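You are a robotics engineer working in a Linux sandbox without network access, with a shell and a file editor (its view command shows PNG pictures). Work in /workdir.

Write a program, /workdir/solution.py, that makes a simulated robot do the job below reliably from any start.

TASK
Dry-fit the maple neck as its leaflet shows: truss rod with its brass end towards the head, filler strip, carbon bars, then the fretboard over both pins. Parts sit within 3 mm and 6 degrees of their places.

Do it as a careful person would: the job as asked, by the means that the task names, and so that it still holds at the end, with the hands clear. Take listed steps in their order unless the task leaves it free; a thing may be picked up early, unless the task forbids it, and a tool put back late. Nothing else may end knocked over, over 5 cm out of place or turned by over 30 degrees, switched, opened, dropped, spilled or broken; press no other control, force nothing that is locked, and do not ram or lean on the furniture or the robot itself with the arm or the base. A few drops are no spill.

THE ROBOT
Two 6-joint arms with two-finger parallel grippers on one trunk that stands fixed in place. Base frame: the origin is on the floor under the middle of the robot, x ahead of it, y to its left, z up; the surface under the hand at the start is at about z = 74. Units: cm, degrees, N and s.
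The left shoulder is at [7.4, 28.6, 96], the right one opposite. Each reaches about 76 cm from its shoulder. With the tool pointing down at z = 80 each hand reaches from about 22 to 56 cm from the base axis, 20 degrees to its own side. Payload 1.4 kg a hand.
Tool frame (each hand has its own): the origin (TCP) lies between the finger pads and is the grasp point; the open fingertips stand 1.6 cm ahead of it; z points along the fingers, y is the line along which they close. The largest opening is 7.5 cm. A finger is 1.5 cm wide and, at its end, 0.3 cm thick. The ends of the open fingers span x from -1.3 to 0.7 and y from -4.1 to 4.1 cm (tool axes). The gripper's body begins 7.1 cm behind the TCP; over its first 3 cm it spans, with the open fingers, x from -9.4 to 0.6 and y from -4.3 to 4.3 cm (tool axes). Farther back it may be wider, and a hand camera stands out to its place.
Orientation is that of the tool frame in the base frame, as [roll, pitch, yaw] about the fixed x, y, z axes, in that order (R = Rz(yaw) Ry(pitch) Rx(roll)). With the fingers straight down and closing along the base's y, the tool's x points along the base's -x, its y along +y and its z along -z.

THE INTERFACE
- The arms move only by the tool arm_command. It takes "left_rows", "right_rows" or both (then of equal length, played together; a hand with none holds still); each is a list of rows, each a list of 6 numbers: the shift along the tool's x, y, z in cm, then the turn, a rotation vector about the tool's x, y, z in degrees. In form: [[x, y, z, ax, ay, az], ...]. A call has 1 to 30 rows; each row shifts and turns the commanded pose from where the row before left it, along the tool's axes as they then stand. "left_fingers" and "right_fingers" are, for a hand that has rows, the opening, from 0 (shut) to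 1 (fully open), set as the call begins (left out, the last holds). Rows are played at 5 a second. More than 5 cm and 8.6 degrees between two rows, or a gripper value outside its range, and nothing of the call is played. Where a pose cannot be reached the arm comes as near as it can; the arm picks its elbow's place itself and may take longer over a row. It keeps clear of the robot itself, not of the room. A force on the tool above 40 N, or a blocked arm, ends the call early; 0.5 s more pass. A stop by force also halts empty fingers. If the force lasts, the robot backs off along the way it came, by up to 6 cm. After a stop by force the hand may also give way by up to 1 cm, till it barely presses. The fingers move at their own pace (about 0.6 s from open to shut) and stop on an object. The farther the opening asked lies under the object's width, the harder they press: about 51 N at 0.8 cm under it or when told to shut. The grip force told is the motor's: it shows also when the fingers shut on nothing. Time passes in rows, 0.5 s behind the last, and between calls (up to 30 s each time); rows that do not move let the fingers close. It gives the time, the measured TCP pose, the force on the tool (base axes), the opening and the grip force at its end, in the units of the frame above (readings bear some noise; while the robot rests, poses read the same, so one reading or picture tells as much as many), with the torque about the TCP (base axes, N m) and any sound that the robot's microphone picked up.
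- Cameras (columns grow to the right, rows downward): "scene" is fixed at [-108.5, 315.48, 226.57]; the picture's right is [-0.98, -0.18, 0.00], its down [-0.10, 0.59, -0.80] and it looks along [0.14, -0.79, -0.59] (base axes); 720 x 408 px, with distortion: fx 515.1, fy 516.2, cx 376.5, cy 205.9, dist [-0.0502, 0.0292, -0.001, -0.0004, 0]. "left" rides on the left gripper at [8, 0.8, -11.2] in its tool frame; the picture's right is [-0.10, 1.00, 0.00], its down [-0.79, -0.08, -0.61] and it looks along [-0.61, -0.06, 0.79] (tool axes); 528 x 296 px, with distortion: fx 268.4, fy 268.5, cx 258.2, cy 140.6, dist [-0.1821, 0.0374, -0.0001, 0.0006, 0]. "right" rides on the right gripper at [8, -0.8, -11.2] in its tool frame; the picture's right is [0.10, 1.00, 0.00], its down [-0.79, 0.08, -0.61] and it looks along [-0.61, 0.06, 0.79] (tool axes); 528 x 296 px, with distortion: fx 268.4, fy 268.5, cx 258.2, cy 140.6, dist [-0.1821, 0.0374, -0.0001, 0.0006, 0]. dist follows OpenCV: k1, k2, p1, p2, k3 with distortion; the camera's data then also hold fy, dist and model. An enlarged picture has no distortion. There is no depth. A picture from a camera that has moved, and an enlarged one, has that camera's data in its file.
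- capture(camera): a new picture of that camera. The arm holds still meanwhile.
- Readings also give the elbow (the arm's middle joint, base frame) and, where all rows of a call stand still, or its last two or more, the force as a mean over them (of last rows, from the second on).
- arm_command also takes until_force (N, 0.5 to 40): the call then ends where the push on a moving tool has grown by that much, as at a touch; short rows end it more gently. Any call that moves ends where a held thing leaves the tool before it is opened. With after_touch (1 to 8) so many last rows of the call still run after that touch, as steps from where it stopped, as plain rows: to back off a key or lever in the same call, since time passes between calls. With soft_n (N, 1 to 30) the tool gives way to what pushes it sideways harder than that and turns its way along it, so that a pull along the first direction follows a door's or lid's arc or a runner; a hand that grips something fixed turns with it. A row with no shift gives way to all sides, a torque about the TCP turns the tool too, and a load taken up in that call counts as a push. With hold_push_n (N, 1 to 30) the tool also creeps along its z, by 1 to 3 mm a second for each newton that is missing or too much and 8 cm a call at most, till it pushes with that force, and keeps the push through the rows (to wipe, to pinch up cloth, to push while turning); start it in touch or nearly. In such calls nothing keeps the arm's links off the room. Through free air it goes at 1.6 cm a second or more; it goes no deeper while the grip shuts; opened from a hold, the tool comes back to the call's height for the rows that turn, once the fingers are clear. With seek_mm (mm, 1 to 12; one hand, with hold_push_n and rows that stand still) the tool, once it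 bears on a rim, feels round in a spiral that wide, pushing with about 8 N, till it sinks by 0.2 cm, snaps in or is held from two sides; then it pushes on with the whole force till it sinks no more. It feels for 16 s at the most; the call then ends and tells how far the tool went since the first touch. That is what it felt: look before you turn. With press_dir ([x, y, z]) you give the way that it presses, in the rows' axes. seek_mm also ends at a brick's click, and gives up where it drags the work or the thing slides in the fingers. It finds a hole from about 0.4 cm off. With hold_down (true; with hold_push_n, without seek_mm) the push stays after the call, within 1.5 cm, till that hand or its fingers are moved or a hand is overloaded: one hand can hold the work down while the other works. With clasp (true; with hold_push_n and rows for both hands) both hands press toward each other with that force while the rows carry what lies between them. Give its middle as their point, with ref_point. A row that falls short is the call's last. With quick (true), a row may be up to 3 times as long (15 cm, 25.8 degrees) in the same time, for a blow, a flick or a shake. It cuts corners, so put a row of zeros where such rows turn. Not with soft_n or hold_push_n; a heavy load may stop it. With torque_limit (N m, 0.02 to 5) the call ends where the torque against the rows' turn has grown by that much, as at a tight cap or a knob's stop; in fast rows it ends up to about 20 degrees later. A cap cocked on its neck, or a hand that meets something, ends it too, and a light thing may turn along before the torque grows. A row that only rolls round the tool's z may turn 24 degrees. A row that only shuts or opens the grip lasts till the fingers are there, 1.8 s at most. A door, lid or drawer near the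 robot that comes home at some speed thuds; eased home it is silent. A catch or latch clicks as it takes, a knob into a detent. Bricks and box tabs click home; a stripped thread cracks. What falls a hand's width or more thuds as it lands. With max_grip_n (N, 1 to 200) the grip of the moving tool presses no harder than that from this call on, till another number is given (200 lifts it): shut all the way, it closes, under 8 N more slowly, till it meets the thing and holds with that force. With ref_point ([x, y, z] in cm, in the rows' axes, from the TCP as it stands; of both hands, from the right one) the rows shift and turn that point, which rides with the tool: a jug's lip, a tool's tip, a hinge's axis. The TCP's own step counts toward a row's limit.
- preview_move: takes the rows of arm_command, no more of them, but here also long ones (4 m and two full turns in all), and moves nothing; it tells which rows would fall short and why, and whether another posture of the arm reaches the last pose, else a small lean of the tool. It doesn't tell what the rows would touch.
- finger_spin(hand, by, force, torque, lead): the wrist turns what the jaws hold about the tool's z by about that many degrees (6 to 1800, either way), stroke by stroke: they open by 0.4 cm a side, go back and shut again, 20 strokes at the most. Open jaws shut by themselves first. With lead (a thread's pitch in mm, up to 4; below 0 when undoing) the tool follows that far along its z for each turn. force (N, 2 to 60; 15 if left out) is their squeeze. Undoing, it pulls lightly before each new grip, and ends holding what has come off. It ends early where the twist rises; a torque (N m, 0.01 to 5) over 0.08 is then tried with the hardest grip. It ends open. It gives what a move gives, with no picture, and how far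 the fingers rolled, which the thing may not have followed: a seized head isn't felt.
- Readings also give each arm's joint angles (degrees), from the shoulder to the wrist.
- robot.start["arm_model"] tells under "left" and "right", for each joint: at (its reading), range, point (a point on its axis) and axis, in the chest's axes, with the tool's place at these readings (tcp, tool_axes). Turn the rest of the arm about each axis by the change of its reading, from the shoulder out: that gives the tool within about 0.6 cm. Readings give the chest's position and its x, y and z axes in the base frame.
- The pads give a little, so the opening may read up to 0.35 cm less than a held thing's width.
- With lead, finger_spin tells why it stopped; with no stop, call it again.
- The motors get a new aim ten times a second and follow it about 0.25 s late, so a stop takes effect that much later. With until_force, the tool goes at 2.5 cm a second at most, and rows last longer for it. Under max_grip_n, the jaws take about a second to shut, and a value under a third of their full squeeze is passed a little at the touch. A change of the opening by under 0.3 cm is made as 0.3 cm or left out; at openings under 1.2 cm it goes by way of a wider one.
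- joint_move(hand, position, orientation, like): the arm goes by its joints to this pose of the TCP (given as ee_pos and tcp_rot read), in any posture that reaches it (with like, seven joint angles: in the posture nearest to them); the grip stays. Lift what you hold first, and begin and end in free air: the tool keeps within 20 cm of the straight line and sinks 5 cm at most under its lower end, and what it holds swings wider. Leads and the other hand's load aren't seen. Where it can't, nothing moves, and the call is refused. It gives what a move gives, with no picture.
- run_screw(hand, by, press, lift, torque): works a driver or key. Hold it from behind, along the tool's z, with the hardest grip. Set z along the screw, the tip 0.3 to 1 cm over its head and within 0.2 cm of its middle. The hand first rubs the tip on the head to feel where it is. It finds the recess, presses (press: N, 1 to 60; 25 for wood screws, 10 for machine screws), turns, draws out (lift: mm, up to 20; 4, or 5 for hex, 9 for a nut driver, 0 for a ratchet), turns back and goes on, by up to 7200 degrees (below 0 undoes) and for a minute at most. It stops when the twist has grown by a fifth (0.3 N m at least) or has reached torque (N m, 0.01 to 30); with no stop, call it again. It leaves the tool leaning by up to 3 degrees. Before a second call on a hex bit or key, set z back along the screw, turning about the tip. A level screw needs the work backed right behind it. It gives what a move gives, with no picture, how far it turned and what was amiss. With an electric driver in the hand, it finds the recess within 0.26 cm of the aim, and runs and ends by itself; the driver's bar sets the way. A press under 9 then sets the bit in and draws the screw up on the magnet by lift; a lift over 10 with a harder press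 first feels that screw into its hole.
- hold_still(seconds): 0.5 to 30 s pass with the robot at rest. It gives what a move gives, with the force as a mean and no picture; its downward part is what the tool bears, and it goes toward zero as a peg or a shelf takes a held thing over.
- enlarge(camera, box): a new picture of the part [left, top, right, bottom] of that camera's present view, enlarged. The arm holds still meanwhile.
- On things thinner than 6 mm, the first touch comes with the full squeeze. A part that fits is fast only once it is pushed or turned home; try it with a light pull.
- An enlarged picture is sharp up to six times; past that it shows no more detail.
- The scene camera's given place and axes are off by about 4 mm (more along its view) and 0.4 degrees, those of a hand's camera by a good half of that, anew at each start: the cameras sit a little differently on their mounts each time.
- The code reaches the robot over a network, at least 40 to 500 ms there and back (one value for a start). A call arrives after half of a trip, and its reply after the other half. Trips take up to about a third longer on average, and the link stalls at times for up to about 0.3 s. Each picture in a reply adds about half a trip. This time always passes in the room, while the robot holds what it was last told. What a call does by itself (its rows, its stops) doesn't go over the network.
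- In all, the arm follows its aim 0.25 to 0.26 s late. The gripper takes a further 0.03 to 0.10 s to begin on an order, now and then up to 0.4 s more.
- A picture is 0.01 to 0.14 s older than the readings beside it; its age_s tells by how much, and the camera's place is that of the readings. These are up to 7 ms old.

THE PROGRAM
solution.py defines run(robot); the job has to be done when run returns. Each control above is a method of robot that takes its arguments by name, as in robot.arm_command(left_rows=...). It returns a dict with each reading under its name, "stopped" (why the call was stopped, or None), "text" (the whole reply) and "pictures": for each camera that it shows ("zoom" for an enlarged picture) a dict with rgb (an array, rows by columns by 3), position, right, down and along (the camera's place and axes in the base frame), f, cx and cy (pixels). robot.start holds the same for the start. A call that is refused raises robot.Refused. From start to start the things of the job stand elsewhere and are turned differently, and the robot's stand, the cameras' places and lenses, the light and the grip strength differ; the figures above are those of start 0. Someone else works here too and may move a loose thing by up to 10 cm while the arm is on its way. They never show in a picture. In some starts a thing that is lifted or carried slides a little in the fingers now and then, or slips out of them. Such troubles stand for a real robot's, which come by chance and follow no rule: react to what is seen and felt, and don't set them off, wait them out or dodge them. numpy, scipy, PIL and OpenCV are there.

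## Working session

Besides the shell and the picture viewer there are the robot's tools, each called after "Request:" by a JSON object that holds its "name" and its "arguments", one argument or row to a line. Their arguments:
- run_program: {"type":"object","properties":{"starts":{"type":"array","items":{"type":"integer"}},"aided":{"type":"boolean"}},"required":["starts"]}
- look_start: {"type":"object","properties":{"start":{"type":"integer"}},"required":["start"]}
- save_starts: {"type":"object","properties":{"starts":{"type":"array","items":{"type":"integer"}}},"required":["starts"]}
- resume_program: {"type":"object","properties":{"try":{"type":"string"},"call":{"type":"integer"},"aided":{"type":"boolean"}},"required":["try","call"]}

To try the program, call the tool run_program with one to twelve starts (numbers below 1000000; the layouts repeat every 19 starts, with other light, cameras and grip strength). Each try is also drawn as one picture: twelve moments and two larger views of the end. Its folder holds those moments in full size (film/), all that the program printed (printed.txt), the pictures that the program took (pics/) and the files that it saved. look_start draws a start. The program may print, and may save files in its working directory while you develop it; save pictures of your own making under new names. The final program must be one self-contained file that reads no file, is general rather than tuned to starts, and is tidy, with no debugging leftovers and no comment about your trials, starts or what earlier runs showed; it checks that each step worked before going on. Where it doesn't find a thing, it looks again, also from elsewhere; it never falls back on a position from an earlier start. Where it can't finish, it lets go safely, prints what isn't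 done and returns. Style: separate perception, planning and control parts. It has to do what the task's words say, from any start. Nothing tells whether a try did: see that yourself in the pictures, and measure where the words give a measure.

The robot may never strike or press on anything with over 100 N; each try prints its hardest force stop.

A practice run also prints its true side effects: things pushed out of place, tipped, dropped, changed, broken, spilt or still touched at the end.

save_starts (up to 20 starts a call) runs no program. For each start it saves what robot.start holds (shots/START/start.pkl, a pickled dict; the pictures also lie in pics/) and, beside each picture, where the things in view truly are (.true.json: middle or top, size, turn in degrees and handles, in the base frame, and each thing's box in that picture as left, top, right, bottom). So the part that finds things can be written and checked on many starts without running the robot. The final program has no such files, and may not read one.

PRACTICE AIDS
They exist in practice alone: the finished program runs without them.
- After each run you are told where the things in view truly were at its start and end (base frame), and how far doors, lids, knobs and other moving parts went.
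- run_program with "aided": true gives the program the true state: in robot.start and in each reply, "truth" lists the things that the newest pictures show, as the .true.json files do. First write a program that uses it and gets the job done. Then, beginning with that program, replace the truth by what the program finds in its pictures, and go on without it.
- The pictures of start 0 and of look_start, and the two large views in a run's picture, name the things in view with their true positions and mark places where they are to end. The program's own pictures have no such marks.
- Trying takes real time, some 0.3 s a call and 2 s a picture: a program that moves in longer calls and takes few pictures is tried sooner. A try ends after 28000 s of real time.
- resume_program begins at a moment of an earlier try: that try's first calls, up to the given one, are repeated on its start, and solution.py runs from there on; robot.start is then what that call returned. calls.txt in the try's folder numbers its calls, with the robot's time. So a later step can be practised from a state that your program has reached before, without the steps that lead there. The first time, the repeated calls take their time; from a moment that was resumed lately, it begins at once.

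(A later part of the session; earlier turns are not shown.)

```bash
cd /workdir/dev; cat c3*.py c4*.py
```

```text
# ======================================================================================
# Perception 1: fitting a shape's edges to a picture
# ======================================================================================

class Picture:
    def __init__(self, data):
        self.rgb = cv2.GaussianBlur(np.asarray(data["rgb"], np.float32), (0, 0), 0.7)
        self.size = np.array(self.rgb.shape[1::-1])
        self.focal = np.array([data["f"], data.get("fy") or data["f"]])
        self.centre = np.array([data["cx"], data["cy"]]) - 0.5
        self.dist = data.get("dist")
        axes = np.transpose([data["right"], data["down"], data["along"]])
        self.told_pose = frame(data["position"], Rotation.from_matrix(axes).as_matrix())

    def project(self, points):
        """Pixels of points in the camera's axes; far outside the picture for points out of view."""
        xy = points[..., :2] / np.maximum(points[..., 2:], 1e-3)
        r2 = (xy ** 2).sum(axis=-1, keepdims=True)
        if self.dist is not None:
            k1, k2, p1, p2, k3 = self.dist
            r = np.minimum(r2, 3.0)
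            skewed = 2 * xy * (xy @ [[p2], [p1]]) + r * [p2, p1]
            xy = xy * (1 + r * (k1 + r * (k2 + r * k3))) + skewed
        return np.where((r2 < 3.0) & (points[..., 2:] > 1), xy * self.focal + self.centre, -1e4)

    def contains(self, pixels, border=0):
        return ((pixels >= border) & (pixels <= self.size - 1 - border)).all(axis=-1)

    def colours(self, pixels):
        flat = pixels.reshape(-1, 2).astype(np.float32)
        grid = np.r_[flat, np.zeros((-len(flat) % 500 + 500, 2), np.float32)].reshape(-1, 500, 2)
        found = cv2.remap(self.rgb, grid, None, cv2.INTER_LINEAR, borderMode=cv2.BORDER_REPLICATE)
        return found.reshape(-1, 3)[:len(flat)].reshape(*pixels.shape[:-1], 3)


class EdgeSamples:
    """Spaced points of a shape's visible edges, with the colour steps found across each of them."""

    STEP = 0.5  # pixels between the places tried across an edge

    def __init__(self, picture, shape, pose, hidden):
        """pose is the shape's in the camera's axes; hidden tells which points in these axes are covered."""
        points = apply(pose, shape.points)
        pixels = picture.project(points)
        facing = np.einsum("nfk,nk->nf", shape.faces @ pose[:3, :3].T, -unit(points)).max(axis=1) > 0.08
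        slant = np.abs((np.cross(shape.along, shape.inward) @ pose[:3, :3].T * unit(points)).sum(axis=1))
        resolved = shape.finest * (slant + 1e-9) * picture.focal[0] > 1.6 * points[:, 2]
        index = np.flatnonzero(facing & resolved & picture.contains(pixels, 4))
        walked = np.cumsum(np.minimum(np.linalg.norm(np.diff(pixels[index], axis=0, prepend=0), axis=1), 20))
        spacing = np.where(shape.long[index], 9, 2.5)
        index = index[(np.diff(walked // spacing, prepend=-1) != 0) | (np.diff(shape.edge[index], prepend=-1) != 0)]
        index = index[~hidden(points[index])]
        for solid in shape.screens:
            index = index[~solid.blocks(inverse(pose)[:3, 3], shape.points[index], 0.05)]

        self.picture, self.shape, self.index, self.count = picture, shape, index, len(index)
        self.pixels, self.long = pixels[index], shape.long[index]
        self.tangents = unit(self.pixels_at(pose, 0.01 * shape.along[index]) - self.pixels)
        self.normals = self.tangents @ [[0, 1], [-1, 0]]
        inward = self.pixels_at(pose, 0.01 * shape.inward[index]) - self.pixels
        self.normals *= np.where((inward * self.normals).sum(axis=1) < 0, -1, 1)[:, None]
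        self.rates = self.rates_at(pose)
        # The points of one edge err together, so a long edge counts as a few independent points only.
        company = np.bincount(shape.edge[index], minlength=1)[shape.edge[index]]
        self.share = np.minimum(1, np.where(self.long, 4, 2) / np.maximum(company, 1))
        self.error = np.hypot(0.3, shape.tolerance * picture.focal[0] / points[index, 2])

    def pixels_at(self, pose, shift=0):
        return self.picture.project(apply(pose, self.shape.points[self.index] + shift))

    def offsets_at(self, pose):
        return ((self.pixels_at(pose) - self.pixels) * self.normals).sum(axis=1)

    def rates_at(self, pose):
        """How far each point moves across its edge, in pixels, for a twist in the shape's axes."""
        here = self.offsets_at(pose)
        slope = np.transpose([((self.pixels_at(pose, 1e-3 * axis) - self.pixels) * self.normals).sum(axis=1) - here
                              for axis in np.eye(3)]) / 1e-3
        return np.c_[slope, np.cross(self.shape.points[self.index], slope)]

    def scan(self, reach):
        """Finds the steps within reach pixels: their strength (0 to 1) and exact offset for each place tried."""
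        half = int(reach / self.STEP) + 3
        self.places = np.arange(-half, half + 1) * self.STEP
        lines = self.pixels[:, None] + self.places[:, None] * self.normals[:, None]
        sideways = (self.tangents * np.where(self.long, 2.0, 0.6)[:, None])[:, None]
        profile = sum(self.picture.colours(lines + k * sideways) for k in (-1, 0, 1)) / 3
        change = np.gradient(profile, self.STEP, axis=1)
        step = self.shape.step[self.index, None]
        slope = np.where(step.any(axis=2), (change * step).sum(axis=2), np.sqrt((change ** 2).mean(axis=2)))
        before, after = np.roll(slope, 1, axis=1), np.roll(slope, -1, axis=1)
        peak = (slope >= before) & (slope > after) & (slope > 1.2) & self.picture.contains(lines, 1)
        peak[:, [0, -1]] = False
        contrast = np.maximum(slope, 0) / (profile.mean(axis=2) + 25)
        self.strength = peak * contrast ** 2 / (contrast ** 2 + 0.05 ** 2)
        self.exact = self.places + peak * self.STEP * (before - after) / 2 / np.minimum(before + after - 2 * slope, -1e-6)

    def pull(self, width):
        """Tables for each place: how much edge lies within about width pixels, and where."""
        kernel = np.exp(-0.5 * ((self.places[:, None] - self.places) / width) ** 2)
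        amount = self.strength @ kernel
        return amount, (self.strength * self.exact) @ kernel / (amount + 1e-9)

    def look_up(self, table, offsets):
        columns = np.clip(np.rint((offsets - self.places[0]) / self.STEP).astype(int), 0, len(self.places) - 1)
        return table[np.arange(self.count), columns]

    def information(self, weights, rates=None):
        rates = self.rates if rates is None else rates
        return rates.T @ (rates * (weights * self.share / self.error ** 2)[:, None])

    def best_twist(self, mean, spread, starts, reach):
        """Draws each start to the edges near it, and gives the twist that then fits best."""
        self.scan(reach)
        twists, prior = starts, np.linalg.inv(spread)
        squares = (self.rates[:, :, None] * self.rates[:, None, :]).reshape(-1, 36)
        finest = max(0.8, np.median(self.error))
        for width in np.geomspace(max(finest, min(reach / 6, 4)), finest, 3):
            amount, target = self.pull(width)
            for _ in range(3):
                offsets = twists @ self.rates.T
                near = self.look_up(amount, offsets)
                weights = near / (near + 0.25) * np.sqrt(self.share) / width ** 2
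                normal = (weights @ squares).reshape(-1, 6, 6) + prior
                drawn = (weights * self.look_up(target, offsets)) @ self.rates + prior @ mean
                twists = np.linalg.solve(normal, drawn[..., None])[..., 0]
        fit = np.minimum(self.look_up(amount, twists @ self.rates.T), 1) @ np.sqrt(self.share)
        return twists[np.argmax(fit - 0.25 * (((twists - mean) @ prior) * (twists - mean)).sum(axis=1))]

    def match(self):
        """Pairs each point with the step that lies on it, if there is one."""
        self.scan(3 * self.error.max() + 1)
        closeness = self.strength * np.exp(-0.5 * (self.exact / (0.5 + self.error[:, None])) ** 2)
        rows, columns = np.arange(self.count), closeness.argmax(axis=1)
        self.found, self.weights = self.exact[rows, columns], closeness[rows, columns]
        self.quality, self.end_quality = self.matched(self.index >= 0), self.matched(~self.long)
        self.evidence = np.sqrt(self.share) @ (np.minimum(1, 2.5 * self.weights) - 0.6)

    def matched(self, chosen):
        """The share of these points that lie on a step; NaN if they are too few to tell."""
        if chosen.sum() < 8:
            return np.nan
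        return np.average(np.minimum(1, 2.5 * self.weights[chosen]), weights=np.sqrt(self.share[chosen]))


def fit_shape(picture, shape, pose, spread, hidden):
    """The shape's pose that fits the picture best, near pose (spread: covariance of a twist), and its matches."""
    random = np.random.default_rng(0)
    best, open_spread = pose, spread
    for _ in range(4):
        samples = EdgeSamples(picture, shape, best, hidden)
        if samples.count < 8:
            return None, None
        doubt = np.sqrt(((samples.rates @ open_spread) * samples.rates).sum(axis=1))
        reach = np.clip(3 * np.percentile(doubt, 95) + 2, 4, 70)
        starts = random.multivariate_normal(np.zeros(6), 1.5 * open_spread, int(np.clip(12 * reach - 40, 4, 400)))
        starts[0] = 0
        back = inverse(best) @ pose
        twist = samples.best_twist(np.r_[back[:3, 3], turn_of(back)], spread, starts, reach)
        best = best @ frame(twist[:3], twist[3:])
        if reach < 6:
            break
        # The long edges are now in place; what they leave open is searched again.
        open_spread = np.linalg.inv(np.linalg.inv(open_spread) + 0.02 * samples.information(samples.long)
                                    + 1e-3 * samples.information(~samples.long))
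    samples = EdgeSamples(picture, shape, best, hidden)
    if samples.count < 8:
        return None, None
    samples.match()
    return best, samples


# ======================================================================================
# Perception 2: one estimate (a Kalman filter) of the arms' errors and the things' poses
# ======================================================================================

# What a picture shows of a thing: nothing; long edges, but no end where one should be; long edges only; an end too.
ABSENT, ENDLESS, SIDES, WHOLE = range(4)


class Body:
    """A rigid thing. Its pose is anchor, in its holder's tool axes or the base's, changed by a twist of the state."""

    def __init__(self, name, kind, shape, size=(0, 0, 0), seat=(0, 0, 0), depth=0.0, balance=0.0):
        self.name, self.kind, self.shape = name, kind, shape
        self.length, self.width, self.height = size
        self.seat = np.array(seat, float)  # where its origin belongs, in the neck's axes
        self.depth = depth                 # how far the fingertips reach down its sides
        self.balance = balance             # the x of its centre of mass
        self.anchor, self.holder, self.slot = None, None, None
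        self.fitted = False

    def axis(self, count=15):
        return np.linspace(-0.5, 0.5, count)[:, None] * self.length * X_AXIS

    def end_patch(self, end, span):
        """Points round one end of the body, and so far along it."""
        return np.array([(end * (self.length / 2 - x), y, 0) for x in np.linspace(-2.5, span, 8) for y in (-3.2, 3.2)])


class ArmState:
    """What the robot reports of one arm, and where its errors lie in the state."""

    SIZE = 30

    def __init__(self, start, hand, first):
        self.hand, self.chain = hand, Chain(start, hand)
        self.offsets, self.sag, self.play, self.slack, self.mount = (
            slice(k, k + 6) for k in range(first, first + self.SIZE, 6))
        self.side = np.zeros(6)  # the way that each joint last turned
        self.read(start)
        self.picture = self.lens = Picture(start["pictures"][hand])
        self.told_mount = inverse(self.told) @ self.picture.told_pose
        self.tips = Body("fingertips", "fingertips", fingertip_shape())
        self.tips.anchor, self.tips.holder = np.eye(4), hand

    def read(self, reply):
        turn = Rotation.from_euler("xyz", reply[self.hand + "_tcp_rot"], degrees=True).as_matrix()
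        self.told = frame(reply[self.hand + "_ee_pos"], turn)
        self.motors = rad(reply[self.hand + "_joint angles"])[Chain.MOVING]
        self.gap = reply[self.hand + "_finger_gap"]


class Belief:
    OFFSET = rad([2.0, 1.5, 1.5, 3.0, 3.0, 3.0])        # joint zero errors
    SAG = rad([0.0, 0.17, 0.1, 0.3, 0.5, 0.0])          # bending for each N m of weight
    SAG_DOUBT = rad([0.01, 0.15, 0.2, 0.5, 1.0, 0.3])
    SLACK = rad([0.2, 0, 0, 0, 0.03, 0.03])             # how far a link stays behind its motor
    SLACK_DOUBT = rad([0.08, 0.01, 0.01, 0.01, 0.08, 0.08])
    PLAY = rad([0.13, 0.08, 0.1, 0.15, 0.15, 0.18])     # the part that changes from move to move
    MOUNT = np.r_[0.2, 0.2, 0.3, rad([0.3] * 3)]

    def __init__(self, start, bodies):
        self.arms = {hand: ArmState(start, hand, ArmState.SIZE * k) for k, hand in enumerate(HANDS)}
        self.bodies = bodies
        for k, body in enumerate(bodies):
            body.slot = slice(2 * ArmState.SIZE + 6 * k, 2 * ArmState.SIZE + 6 * k + 6)
        self.state = np.zeros(bodies[-1].slot.stop)
        self.spread = np.eye(len(self.state))
        for arm in self.arms.values():
            self.state[arm.sag], self.state[arm.slack] = self.SAG, self.SLACK
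            for slot, doubt in ((arm.offsets, self.OFFSET), (arm.sag, self.SAG_DOUBT), (arm.play, self.PLAY),
                                (arm.slack, self.SLACK_DOUBT), (arm.mount, self.MOUNT)):
                self.spread[slot, slot] = np.diag(doubt ** 2)

    def saved(self):
        return self.state.copy(), self.spread.copy()

    def restore(self, saved):
        self.state, self.spread = (values.copy() for values in saved)

    # ---- the arms

    def read(self, reply):
        for arm in self.arms.values():
            before = arm.motors
            arm.read(reply)
            self.shake(arm.hand, np.exp(-np.abs(arm.motors - before).max() / rad(3)))

    def shake(self, hand, kept, scale=1):
        """Keeps only this share of what is known of the arm's play."""
        play = self.arms[hand].play
        self.state[play] *= kept
        self.spread[play] *= kept
        self.spread[:, play] *= kept
        self.spread[play, play] += np.diag((1 - kept ** 2) * (scale * self.PLAY) ** 2)

    def joints(self, hand):
        """The arm's posture: the motors' readings without the slack."""
        arm = self.arms[hand]
        return arm.motors - self.state[arm.slack] * arm.side

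    def true_joints(self, hand, joints=None):
        arm = self.arms[hand]
        joints = self.joints(hand) if joints is None else joints
        return joints + self.state[arm.offsets] + self.state[arm.play] + self.state[arm.sag] * arm.chain.weight_torques(joints)

    def tool(self, hand):
        arm = self.arms[hand]
        true, read = arm.chain.forward(np.array([self.true_joints(hand), arm.motors]))
        return true @ inverse(read) @ arm.told

    def mount(self, hand):
        arm = self.arms[hand]
        return arm.told_mount @ frame(*self.state[arm.mount].reshape(2, 3))

    def camera(self, hand):
        return self.tool(hand) @ self.mount(hand)

    def tool_rates(self, hand):
        """The twist of the tool, about the base's origin, for each entry of the state."""
        arm = self.arms[hand]
        rates, twists = np.zeros((6, len(self.state))), arm.chain.twists(self.true_joints(hand))
        rates[:, arm.offsets] = rates[:, arm.play] = twists
        rates[:, arm.sag] = twists * arm.chain.weight_torques(arm.motors)
        rates[:, arm.slack] = -twists * arm.side
        return rates

    # ---- the things

    def local(self, body):
        return body.anchor @ frame(*self.state[body.slot].reshape(2, 3)) if body.slot else body.anchor

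    def pose(self, body):
        return self.tool(body.holder) @ self.local(body) if body.holder else self.local(body)

    def body_rates(self, body):
        rates = self.tool_rates(body.holder) if body.holder else np.zeros((6, len(self.state)))
        if body.slot:
            rates[:, body.slot] += adjoint(self.pose(body))
        return rates

    def held(self, hand):
        return [body for body in self.bodies if body.holder == hand]

    def in_fingers(self, hand, body):
        return -0.3 < self.arms[hand].gap - body.width < 0.3 + 0.1 * body.width

    def put(self, body, pose, doubt):
        """Forgets what was known of the body; it is now thought to lie at pose."""
        body.anchor, body.holder = pose, None
        self.state[body.slot] = self.spread[body.slot] = self.spread[:, body.slot] = 0
        self.loosen(body, doubt)

    def loosen(self, body, doubt):
        """The body may have moved by about so many cm along and degrees round its own axes. A held strip cannot roll."""
        free = (1, 1, 1, body.holder is None or body.kind == "board", 1, 1)
        self.spread[body.slot, body.slot] += np.diag((np.r_[doubt[:3], rad(doubt[3:])] * free) ** 2 + 1e-10)

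    def hand_over(self, body, holder):
        """From now on the body moves with this hand, or (None) stays where it is."""
        pose, rates = self.pose(body), self.body_rates(body)
        change = np.eye(len(self.state))
        change[body.slot] = adjoint(inverse(pose)) @ (rates - self.tool_rates(holder) if holder else rates)
        self.spread = change @ self.spread @ change.T
        body.anchor, body.holder = inverse(self.tool(holder)) @ pose if holder else pose, holder
        self.state[body.slot] = 0

    def learn(self, rates, surprise, doubt):
        """Takes in a measurement that is linear in the state."""
        gain = self.spread @ rates.T @ np.linalg.inv(rates @ self.spread @ rates.T + np.diag(np.square(doubt)))
        self.state = self.state + gain @ surprise
        self.spread = self.spread - gain @ rates @ self.spread

    # ---- pictures

    def take(self, hand, data):
        arm = self.arms[hand]
        arm.picture = Picture(data)
        arm.told = arm.picture.told_pose @ inverse(arm.told_mount)
        return arm.picture

    def hider(self, hand, bodies=()):
        """A test of which points, in the axes of this hand's camera, are covered by the robot or by these things."""
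        camera = self.camera(hand)
        solids = [(self.pose(body), solid, 0.03) for body in bodies for solid in body.shape.solids]
        solids.append((np.eye(4), BEAM, 0.5))
        for arm in self.arms.values():
            tool, margin = self.tool(arm.hand), 0.15 if arm.hand == hand else 0.4
            solids.append((tool, GRIPPER_BODY, margin))
            solids += [(tool @ frame(side * arm.gap / 2 * Y_AXIS), solid, margin)
                       for side in FINGERS for solid in FINGERS[side]]
        solids = [(inverse(pose) @ camera, solid, margin) for pose, solid, margin in solids]

        balls = np.concatenate([arm.chain.balls(self.true_joints(arm.hand))[:12 if arm.hand == hand else 17]
                                for arm in self.arms.values()])
        centres = apply(inverse(camera), balls[:, :3])

        def hidden(points):
            nearest = np.clip(unit(points) @ centres.T, 0, np.linalg.norm(points, axis=1, keepdims=True))
            by_arms = ((centres ** 2).sum(axis=1) - 2 * nearest * (unit(points) @ centres.T) + nearest ** 2 < balls[:, 3] ** 2)
            by_solids = [solid.blocks(pose[:3, 3], apply(pose, points), margin) for pose, solid, margin in solids]
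            return by_arms.any(axis=1) | np.any(by_solids, axis=0)
        return hidden

    def relative(self, hand, body):
        """The body's pose in the camera's axes, and its twist there for each entry of the state."""
        pose, camera = self.pose(body), self.camera(hand)
        rates = self.body_rates(body) - self.tool_rates(hand)
        rates[:, self.arms[hand].mount] -= adjoint(camera)
        return inverse(camera) @ pose, adjoint(inverse(pose)) @ rates

    def match(self, hand, body, slide=0.0):
        """Seeks the body's edges in the hand's last picture, as far out as it is in doubt."""
        pose, rates = self.relative(hand, body)
        spread = rates @ self.spread @ rates.T + np.diag([slide ** 2, 0, 0, 0, 0, 0]) + 1e-9 * np.eye(6)
        others = [other for other in self.bodies if other is not body and other.anchor is not None and not other.fitted]
        hidden = self.hider(hand, others) if body.slot else lambda points: np.zeros(len(points), bool)
        return fit_shape(self.arms[hand].picture, body.shape, pose, spread, hidden)[1]

    def absorb(self, hand, body, samples):
        """Corrects the estimate by matched edges."""
        before = self.state
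        for round_ in range(5):
            pose, rates = self.relative(hand, body)
            miss = samples.found - samples.offsets_at(pose)
            weights = samples.weights / (1 + (miss / (2 * samples.error)) ** 2) if round_ > 1 else samples.weights
            moves = samples.rates_at(pose)
            information = samples.information(weights, moves)
            wanted = moves.T @ (weights * samples.share / samples.error ** 2 * miss)
            gain = self.spread @ rates.T @ np.linalg.inv(np.eye(6) + information @ rates @ self.spread @ rates.T)
            self.state = before + gain @ (wanted + information @ rates @ (self.state - before))
        self.spread = self.spread - gain @ information @ rates @ self.spread
        self.spread = (self.spread + self.spread.T) / 2
        # A large correction spoils the linear picture of what has been measured before; that counts as more play.
        jolt = max(np.abs(self.state - before)[arm.offsets].max() for arm in self.arms.values())
        for arm in self.arms.values():
            self.spread[arm.play, arm.play] += (0.15 * jolt) ** 2 * np.eye(6)

    def observe(self, hand, body, enough):
        """Fits the body in the hand's last picture, and tells what of it is there; None if it is out of view."""
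        samples = self.match(hand, body)
        if samples is None:
            return None
        if samples.quality < enough:
            return ABSENT
        if body.kind != "neck" and samples.end_quality < 0.7:
            slid = self.match(hand, body, 1.0)
            if slid is not None and slid.quality >= enough and slid.end_quality > max(0.55, samples.end_quality + 0.2):
                self.loosen(body, (1.0, 0, 0, 0, 0, 0))
                samples = slid
        if samples.end_quality < 0.5:
            samples.weights = samples.weights * samples.long
        self.absorb(hand, body, samples)
        return SIDES if np.isnan(samples.end_quality) else WHOLE if samples.end_quality >= 0.5 else ENDLESS
```

```bash
cd /workdir/dev; cat c5*.py c6*.py
```

```text
# ======================================================================================
# Perception 3: finding the things in a view from above, made from the pictures
# ======================================================================================

class TopView:
    """Log colours of the table as seen from above, for things at a given height. Rows go along y, columns along x."""

    CELL = 0.23
    CORNER = np.array([5.0, -72.0])
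    SHAPE = (628, 348)

    def __init__(self, height):
        rows, columns = np.indices(self.SHAPE)
        self.points = np.dstack([self.CORNER + self.CELL * np.dstack([columns, rows]), np.full(self.SHAPE, height)])
        self.colour = np.zeros((*self.SHAPE, 3), np.float32)
        self.detail = np.zeros(self.SHAPE, np.float32)

    def add(self, picture, camera, hidden):
        """Each place keeps the colour of the picture that shows it in most detail."""
        points = apply(inverse(camera), self.points)
        pixels = picture.project(points)
        coarse = points[2::4, 2::4]
        covered = hidden(coarse.reshape(-1, 3)).reshape(coarse.shape[:2])
        covered = cv2.resize(covered.astype(np.float32), self.SHAPE[::-1]) > 0
        detail = picture.focal[0] * (camera[2, 3] - self.points[0, 0, 2]) / (points ** 2).sum(axis=2)
        detail *= picture.contains(pixels, 1) & ~covered & (detail > 2.6)
        colour = np.log(picture.colours(pixels) + 10)
        green = (detail > 0) & (colour[..., 1] > colour[..., 0] - 0.02) & (colour @ [0.5, -1, 0.5] < -0.1)
        if green.sum() > 500:
            colour -= np.median(colour[green], axis=0)  # relative to the table, so that the light's tint drops out
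            better = detail > self.detail
            self.colour[better], self.detail[better] = colour[better], detail[better]

    def colours_at(self, pose, points):
        cells = np.rint((apply(pose, points)[:, 1::-1] - self.CORNER[::-1]) / self.CELL).astype(int)
        return self.colour[tuple(np.clip(cells, 0, np.subtract(self.SHAPE, 1)).T)]

    def sweep(self, pattern, length, count):
        """The best places for a long straight thing, as (score, pose); pattern rates its cross-section from 0 to 1."""
        seen = (self.detail > 0).astype(np.float32)
        if not seen.any():
            return []
        centre, radius = cv2.minEnclosingCircle(cv2.convexHull(cv2.findNonZero(seen)))
        size, cells = 2 * int(radius) + 41, int(length / self.CELL) | 1
        found = []
        for angle in rad(np.arange(0, 180, 1.5)):
            turn = rotation(angle * Z_AXIS)[:2, :2]
            warp = np.c_[turn, centre - turn @ [size // 2, size // 2]]
            values, known = (cv2.warpAffine(layer, warp, (size, size), flags=cv2.INTER_LINEAR | cv2.WARP_INVERSE_MAP)
                             for layer in (self.colour, seen))
            rating = np.clip(pattern(*cv2.split(cv2.blur(values, (5, 1)))), 0, 1)
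            rating = (cv2.dilate(rating, np.ones((3, 1))) - 0.4) * (cv2.erode(known, np.ones((7, 5))) > 0.99)
            inner, outer = (cv2.boxFilter(rating, -1, (n, 1), normalize=False) for n in (cells, cells + 16))
            score = cv2.blur((2 * inner - outer) / (0.6 * cells), (3, 3))
            for _ in range(count):
                _, top, _, (column, row) = cv2.minMaxLoc(score)
                score[max(row - 7, 0):row + 8] = -1
                place = self.CORNER + self.CELL * warp @ [column, row, 1]
                found.append((top, frame((*place, self.points[0, 0, 2]), angle * Z_AXIS)))
        best = []
        for score, pose in sorted(found, key=lambda item: -item[0]):
            if score > 0.15 and len(best) < count and not any(overlap(pose, other, length) for _, other in best):
                best.append((score, pose))
        return best


def overlap(pose, other, length):
    """Whether two long things would lie along one another."""
    points = apply(inverse(other) @ pose, np.linspace(-0.5, 0.5, 21)[:, None] * length * X_AXIS)
    return ((np.abs(points[:, 1]) < 1.1) & (np.abs(points[:, 0]) < length / 2)).mean() > 0.3


def reversed_pose(pose):
    return pose @ frame(turn=np.pi * Z_AXIS)


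def aside(layer, cells):
    return np.roll(layer, cells, axis=0)


def ridge(layer, cells=5):
    return layer - np.maximum(aside(layer, cells), aside(layer, -cells))


def neck_pattern(red, green, blue):
    """Three dark channels between four bright lands."""
    groove = ridge(-(red + green) / 2, 3)
    return np.minimum(groove, np.minimum(aside(groove, 6), aside(groove, -6))) / 0.15


def rod_pattern(red, green, blue):
    return np.minimum(ridge(blue - red), blue - red - 0.15) / 0.25


def filler_pattern(red, green, blue):
    return np.minimum(ridge(red - green), red - green - 0.25) / 0.2


def bar_pattern(red, green, blue):
    """Black, or grey where it mirrors the light, and not the shaded side of something coloured."""
    colour = cv2.dilate(np.maximum(red - green - 0.5, blue - red - 0.45), np.ones((5, 1)))
    return np.minimum(np.maximum(ridge(-green) / 0.25, ridge(blue - green) / 0.09), -colour / 0.08)


def board_pattern(red, green, blue):
    tint = (red + blue) / 2 - green
    inside = np.minimum(aside(tint, 8), aside(tint, -8))
    return np.minimum(inside - np.maximum(aside(tint, 16), aside(tint, -16)) + 0.04, inside - 0.12) / 0.12


def candidates(view, kind, ahead=X_AXIS):
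    """The poses at which a thing of this kind may lie, the likeliest first. It points ahead unless it shows otherwise."""
    pattern, length, count, least = {
        "neck": (neck_pattern, 37.2, 2, 0.15), "rod": (rod_pattern, 38.1, 2, 0.4), "filler": (filler_pattern, 40.6, 3, 0.4),
        "bar": (bar_pattern, 37.0, 6, 0.4), "board": (board_pattern, NECK_LENGTH, 2, 0.35)}[kind]
    poses = [pose if pose[:3, 0] @ ahead > 0 else reversed_pose(pose)
             for score, pose in view.sweep(pattern, length, count) if score > least]
    patch = np.array([(x, y, 0) for x in (-0.3, 0, 0.3) for y in (-0.3, 0, 0.3)])

    def brass(pose):
        return np.sort(view.colours_at(pose, 2 * patch + (NUT_X - SLEEVE_X) * X_AXIS) @ YELLOWER)[-3:].mean()

    def dots(pose):
        return np.mean([view.colours_at(pose, patch + (*dot, 0))[:, 2].max() for dot in DOTS])

    if kind == "rod":
        poses = [reversed_pose(pose) if brass(reversed_pose(pose)) > brass(pose) + 0.2 else pose for pose in poses]
        return [pose @ frame(-SLEEVE_X * X_AXIS) for pose in poses]
    if kind == "board":
        return [max(pose, reversed_pose(pose), key=dots) for pose in poses]
    return poses


# ======================================================================================
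# Planning: postures, routes, viewpoints and grips
# ======================================================================================

OPENING = 1.6   # the fingers come down on a part this much wider than it is
HOOK_GAP = 0.6  # shut fingers that are to pull on an edge come down this far behind it


def other(hand):
    return HANDS[hand == "left"]


def grid(*ranges):
    return [values.ravel() for values in np.meshgrid(*ranges, indexing="ij")]


class Planner:
    def __init__(self, belief, neck):
        self.belief, self.neck = belief, neck

    # ---- postures

    def posture(self, hand, tool):
        """The posture at which the tool truly has this pose; NaN where it is out of reach."""
        chain = self.belief.arms[hand].chain
        joints = true = chain.inverse(tool)
        for _ in range(2):
            joints = joints + true - self.belief.true_joints(hand, joints)
        usable = (chain.room(joints).min(axis=-1) > 0) & (true[..., 2] > chain.low[2] - rad(5))
        return np.where(usable[..., None], joints, np.nan)

    def strain(self, hand, joints):
        """A cost that rises near the joints' limits and near the trunk; infinite for postures that cannot be used."""
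        chain = self.belief.arms[hand].chain
        gap = np.nan_to_num(self.trunk_gap(chain.balls(joints)), nan=-1)
        cost = np.exp(-chain.room(joints) / rad([8, 8, 7, 5, 8, 5])) @ [1, 1, 6, 1, 1, 1] + np.exp(-gap)
        return np.where(gap > -1.8, cost, np.inf)  # the spheres are generous

    def parked(self, hand):
        return self.posture(hand, frame((28, 28 if hand == "left" else -28, 97), pointing_down(0)))

    def out_of_the_way(self, hand, others):
        """Postures high up at the arm's own side, the best first, that leave room for the other arm at any of its."""
        x, y, z, facing, lean = grid((18, 23, 28), (22, 28, 34, 40), (97, 103), rad([-30, 0, 30]), rad([0, 25]))
        joints = self.posture(hand, pose_of(pointing_down(facing, lean), np.c_[x, y if hand == "left" else -y, z]))
        joints = joints[np.isfinite(self.strain(hand, joints))]
        joints = joints[self.room_gap(self.balls(hand, joints)) > 0]
        cost = self.strain(hand, joints) + 3 * np.exp(-self.arm_gap(hand, joints, others) / 2)
        return joints[np.argsort(cost + np.abs(joints - self.parked(hand)).max(axis=1))]

    def small_step(self, hand, points, shift, tolerance, wrist_only=False):
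        """Joint turns that shift a held part's end (x, y, z) and its middle (y, z), given in the neck's axes.

        Each turn errs by a share of itself. The shoulder and the elbow also stick and jump, most when they turn back,
        so they take part only where the other joints alone would do worse. The part's roll is left nearly free.
        """
        arm = self.belief.arms[hand]
        twists, axes = arm.chain.twists(self.belief.true_joints(hand)), self.belief.pose(self.neck)[:3, :3].T
        at_end, at_middle = (axes @ (twists[:3] - skew(point) @ twists[3:]) for point in points)
        rates = np.r_[at_end, at_middle[1:], axes[:1] @ twists[3:]] / np.r_[tolerance, rad(2.5)][:, None]
        wanted, effect = np.r_[np.divide(shift, tolerance), np.zeros(7)], np.linalg.norm(rates, axis=0)
        options = []
        for sticky in ([(0, 0)] if wrist_only else itertools.product((0, 1), repeat=2)):
            system = np.r_[rates * np.r_[1, sticky, 1, 1, 1], np.diag(0.08 * effect)]
            turns = np.linalg.lstsq(system, wanted, rcond=None)[0]
            jumps = (effect * rad(np.where(turns * arm.side < 0, 0.3, 0.15)))[1:3] * sticky
            options.append((np.sum((system @ turns - wanted) ** 2) + jumps @ jumps, turns))
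        return min(options, key=lambda option: option[0])[1]

    # ---- room

    def balls(self, hand, joints=None):
        """Spheres round the arm and what it holds."""
        chain, true = self.belief.arms[hand].chain, self.belief.true_joints(hand, joints)
        balls = [chain.balls(true)]
        for body in self.belief.held(hand):
            centres = apply(chain.forward(true) @ self.belief.local(body), body.axis())
            balls.append(np.concatenate([centres, np.full_like(centres[..., :1], 1 + body.width / 2)], axis=-1))
        return np.concatenate(balls, axis=-2)

    def arm_gap(self, hand, joints, others):
        """The spare room between this arm at each posture and the other arm at any of its.

        It has to be there both truly and by the readings, which the robot's own guard goes by.
        """
        arms = self.belief.arms
        return np.minimum(clearance(self.balls(hand, joints), self.balls(other(hand), others)) - 0.7,
                          clearance(arms[hand].chain.balls(joints), arms[other(hand)].chain.balls(others)) - 2.7)

    @staticmethod
    def trunk_gap(balls):
        return np.min([solid.distance(balls[..., 8:, :3]) - balls[..., 8:, 3] for solid in TRUNK], axis=(0, -1))

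    def outward(self):
        """The sign of the neck's y on the side away from the robot."""
        return -np.sign(inverse(self.belief.pose(self.neck))[1, 3])

    def room_gap(self, balls):
        """How far the spheres stay above the things, and short of the leaflet and of the room beyond the head."""
        if self.neck.anchor is None:
            return (balls[..., 2] - balls[..., 3]).min(axis=-1) - TABLE_Z - 10
        x, y, z = np.moveaxis(apply(inverse(self.belief.pose(self.neck)), balls[..., 6:, :3]), -1, 0)
        return (np.minimum(np.minimum(z - 3.5, 14 - self.outward() * y), 39 - x) - balls[..., 6:, 3]).min(axis=-1)

    def hand_gap(self, tools, opening):
        """How far the fingers and the camera stay from the neck and its jig at these tool poses."""
        outline = [np.linspace(*solid.corners.reshape(2, 4, 3), 3).reshape(-1, 3) + side * opening / 2 * Y_AXIS
                   for side in FINGERS for solid in FINGERS[side]]
        points = apply(inverse(self.belief.pose(self.neck)) @ tools, np.concatenate([*outline, HAND_CAMERA.corners]))
        return np.min([solid.distance(points).min(axis=-1, initial=np.inf) for solid in self.neck.shape.solids], axis=0)

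    def route(self, hand, goal):
        """Postures that lead to the goal clear of the other arm, the trunk and the room; None if there are none."""
        here, chain = self.belief.joints(hand), self.belief.arms[hand].chain
        tools = chain.forward(self.belief.true_joints(hand, np.array([here, goal])))
        ups = list(self.posture(hand, frame((-4, 0, 6)) @ tools))
        ways = [[], ups[:1], ups[1:], ups]
        if self.belief.held(hand):  # a long part turns round high up, in the open
            places = apply(self.belief.pose(self.neck), [(x, self.outward() * y, 16) for y in (-8, -4, -12) for x in (0, -8, 8)])
            ways += [list(self.posture(hand, pose_of(tools[:, :3, :3], place))) for place in places]
        else:
            ways += [[self.parked(hand)], [ups[0], self.parked(hand), ups[1]]]
        for way in ways:
            way = np.array([here, *way, goal])
            if np.isnan(way).any():
                continue
            joints = np.linspace(way[:-1], way[1:], 14, axis=1).reshape(-1, 6)
            balls, arm_gaps = self.balls(hand, joints), self.arm_gap(hand, joints, self.belief.joints(other(hand)))
            gaps = np.array([self.trunk_gap(balls), self.trunk_gap(chain.balls(joints)), self.room_gap(balls)])
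            if (arm_gaps.min() > min(0, arm_gaps[0] - 0.3)
                    and (gaps.min(axis=1) > np.minimum(0, np.minimum(gaps[:, 0], gaps[:, -1]) - 0.7)).all()):
                return list(way[1:])
        return None

    # ---- viewpoints

    def viewpoints(self, hand, targets, bearings, others, distance, elevation):
        """Postures, the best first, whose camera sees the first two targets, and if possible the others.

        They stay in sight at any of the other arm's postures.
        """
        far, high, around, aside, tilt = grid(distance * np.array([1, 1.15, 1.35, 1.6, 1.9]), rad(np.arange(25, 76, 10)),
                                              rad(np.arange(0, 360, 15)), rad([-24, -12, 0, 12, 24]), rad([14, 19, 24]))
        off = np.abs((around[:, None] - bearings + np.pi) % (2 * np.pi) - np.pi).min(axis=1)
        cost = 2 * (far / distance - 1) + np.abs(high - rad(elevation)) / rad(30) + (off / rad(50)) ** 2 + np.abs(aside)
        eyes = targets[0] + far[:, None] * np.c_[np.cos(high) * np.cos(around), np.cos(high) * np.sin(around), np.sin(high)]
        turns = pointing_down(around + np.pi + aside, np.arctan(np.cos(aside) / np.tan(high)) - tilt)
        mount, lens = self.belief.mount(hand), self.belief.arms[hand].lens
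        tools = pose_of(turns, eyes - turns @ mount[:3, 3])
        pixels = lens.project(apply(inverse(tools @ mount), targets))
        past_fingers = pixels[..., 1] < lens.project(apply(inverse(mount), (TIP_X[1], 0, TIP_Z)))[1]
        unseen = ~(lens.contains(pixels, 14) & past_fingers).T
        joints = self.posture(hand, tools)
        cost += self.strain(hand, joints) + np.abs(np.nan_to_num(joints) - self.belief.joints(hand)).max(axis=1) / 8
        cost[unseen[:2].any(axis=0)] = np.inf
        best = np.argsort(cost)[:min(np.isfinite(cost).sum(), 1500)]
        avoid = self.balls(other(hand), others)[..., :21, :]
        sights = [np.linspace(eyes[best], target, 10, axis=1)[:, :-1] for target in targets]
        blocked = np.array([clearance(np.dstack([sight, 0 * sight[..., :1]]), avoid) < -1 for sight in sights])
        blocked |= unseen[:, best] | [BEAM.blocks(target, eyes[best], 1) for target in targets]
        gap = self.arm_gap(hand, joints[best], others)
        cost = cost[best] + 0.5 * blocked.sum(axis=0) + np.exp(1 - gap)
        good = (self.room_gap(self.balls(hand, joints[best])) > 0) & (gap > 1) & ~blocked[0]
        return joints[best[good]][np.argsort(cost[good])]

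    # ---- grips

    @staticmethod
    def grips(part, x, facing, lean, roll, depth):
        """Tool poses in the part's frame, at which the higher fingertip reaches this deep below the part's top."""
        turns = pointing_down(facing, lean, roll)
        tip = turns @ [np.mean(TIP_X), 0, TIP_Z]
        corner = np.abs(turns[:, 2, 0]) * np.ptp(TIP_X) / 2
        tip_z = corner - depth - part.width / 2 * np.abs(np.tan(roll))
        pad = tip - turns[:, :, 2] * ((tip_z + part.depth / 2) / turns[:, 2, 2])[:, None]
        return pose_of(turns, np.c_[x - pad[:, 0], -pad[:, 1], tip_z - tip[:, 2]])

    def choose_grip(self, part, pose):
        """The cost, hand and grip that take the part at this pose with most ease, and can set it on its seat if any can.

        The board may lie beyond the reach of a square grip, so askew ones count too, at a price. They go as deep as
        the table allows, and serve only to bring it nearer.
        """
        wide = part.kind == "board"
        shifts, yaws, rolls = ((np.arange(-6, 7, 2), np.arange(-9, 10, 3), np.arange(-10, 11, 2.5)) if wide
                               else (np.arange(-4, 5, 2), [0], [-6, 0, 6]))
        facing, lean, shift, yaw, roll = grid((0, np.pi), rad(np.arange(-25, 46, 5)), shifts, rad(yaws), rad(rolls))
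        askew = wide & ((roll != 0) | (yaw != 0))  # a strip just rolls along with the pads
        room = pose[2, 3] - TABLE_Z - 0.15 - (part.width + 0.7) * np.abs(np.tan(roll))
        depth = np.where(askew, np.minimum(room, 0.9), part.depth)
        grips = self.grips(part, part.balance + shift, facing + yaw, lean, roll, depth)
        price = (lean / rad(35)) ** 2 + np.abs(shift) / (1.5 if wide else 5) + np.where(askew, np.where(room > 0.5, 2, np.inf), 0)
        price += np.abs(yaw) / rad(2.5) + np.abs(roll) / rad(4) + (roll / rad(7)) ** 4 / 3
        seat, best = self.belief.pose(self.neck) @ frame((*part.seat[:2], 1)), (np.inf, None, None)
        for hand in HANDS:
            # An arm that reaches along the neck has the least fine control over a part's place along it.
            along = unit((seat[:3, 3] - self.belief.arms[hand].chain.points[0]) * [1, 1, 0]) @ seat[:3, 0]
            cost = price + along ** 4 + self.strain(hand, self.posture(hand, pose @ grips))
            chosen = np.argsort(cost)[:min(np.isfinite(cost).sum(), 600)]
            chosen = chosen[self.hand_gap(pose @ grips[chosen], part.width + OPENING) > 0.3][:150]
            if len(chosen):
                joints = self.posture(hand, np.array([raised(seat, -1), raised(seat, 4), raised(pose, 3)]) @ grips[chosen, None])
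                cost = cost[chosen] + np.minimum(self.strain(hand, joints), (10, 10, 3)).sum(axis=1) / 2
                cost += 3 * np.exp(np.fmin(rad(35) - joints[:, 0, 2], 0) / rad(12))  # fine steps need a bent elbow
                best = min(best, (cost.min(), hand, grips[chosen[cost.argmin()]]), key=lambda item: item[0])
        return best

    def choose_swing(self, board):
        """Where to pull on the board's far edge, and its pose afterwards, if that makes it easier to take.

        Pulled on one side, it swings about its rest's support on the other, till its end is close to the jig.
        """
        pose = self.belief.pose(board)
        cost, swing = self.choose_grip(board, pose)[0] - 0.5, (None, None)
        if cost < 2.5:
            return swing
        far = -np.sign(inverse(pose)[1, 3])
        for side in (-1, 1):
            swung = pose @ turned_about(-side * SUPPORT_X * X_AXIS, rotation(np.outer(rad(np.arange(1, 17)), -0.5 * side * far * Z_AXIS)))
            ends = apply(inverse(self.belief.pose(self.neck)) @ swung, [(20 * side, -far * (2.63 - 0.28 * side), 0)])[:, 0]
            for new_pose in swung[np.abs(ends[:, 1]) > JIG_HALF_WIDTH + 0.1][-1:]:
                new_cost = self.choose_grip(board, new_pose)[0]
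                if new_cost < cost:
                    cost, swing = new_cost, ((9 * side, far * (2.63 - 0.13 * side)), new_pose)
        return swing

    def choose_hook(self, board, point):
        """The hand, and the pose in the board's frame, at which the shut fingers stand just behind this point of its edge."""
        facing, yaw, lean, roll = grid((0, np.pi), rad(np.arange(-30, 31, 10)), rad(np.arange(-30, 31, 6)), rad(np.arange(-40, 41, 4)))
        turns, far = pointing_down(facing + yaw, lean, roll), np.sign(point[1])
        ends = np.array([FINGERS[side][0].corners.reshape(2, 4, 3) for side in FINGERS])
        outline = np.linspace(ends[:, 0], ends[:, 1], 12).reshape(-1, 3) @ np.swapaxes(turns, 1, 2)
        height = -0.9 - outline[..., 2].min(axis=1)
        inner = np.where(outline[..., 2] + height[:, None] < 0, far * outline[..., 1], np.inf).min(axis=1)
        hooks = pose_of(turns, np.c_[point[0] - TIP_Z * turns[:, 0, 2], point[1] + far * (HOOK_GAP - inner), height])
        bulk = np.r_[FINGERS[1][-1].corners, FINGERS[-1][-1].corners, GRIPPER_BODY.corners, HAND_CAMERA.corners]
        price = (lean / rad(30)) ** 2 + (roll / rad(22)) ** 2 + (yaw / rad(30)) ** 2
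        price[apply(hooks, bulk)[..., 2].min(axis=1) < 1] = np.inf
        costs = np.array([price + self.strain(hand, self.posture(hand, self.belief.pose(board) @ hooks)) for hand in HANDS])
        hand, index = np.unravel_index(costs.argmin(), costs.shape)
        return (HANDS[hand], hooks[index]) if np.isfinite(costs.min()) else (None, None)

    def over(self, hand, tool, height):
        """A posture about this far over a tool pose, drawn in toward the shoulder if the arm would be too straight."""
        inward, shifts = unit((self.belief.arms[hand].chain.points[0] - tool[:3, 3]) * [1, 1, 0]), np.arange(0, 3, 0.1)
        joints = self.posture(hand, pose_of(np.eye(3), height * Z_AXIS + shifts[:, None] * inward) @ tool)
        return joints[np.argmax(joints[:, 2] > np.where(shifts < 0.15 * height, rad(42), 0))]
```

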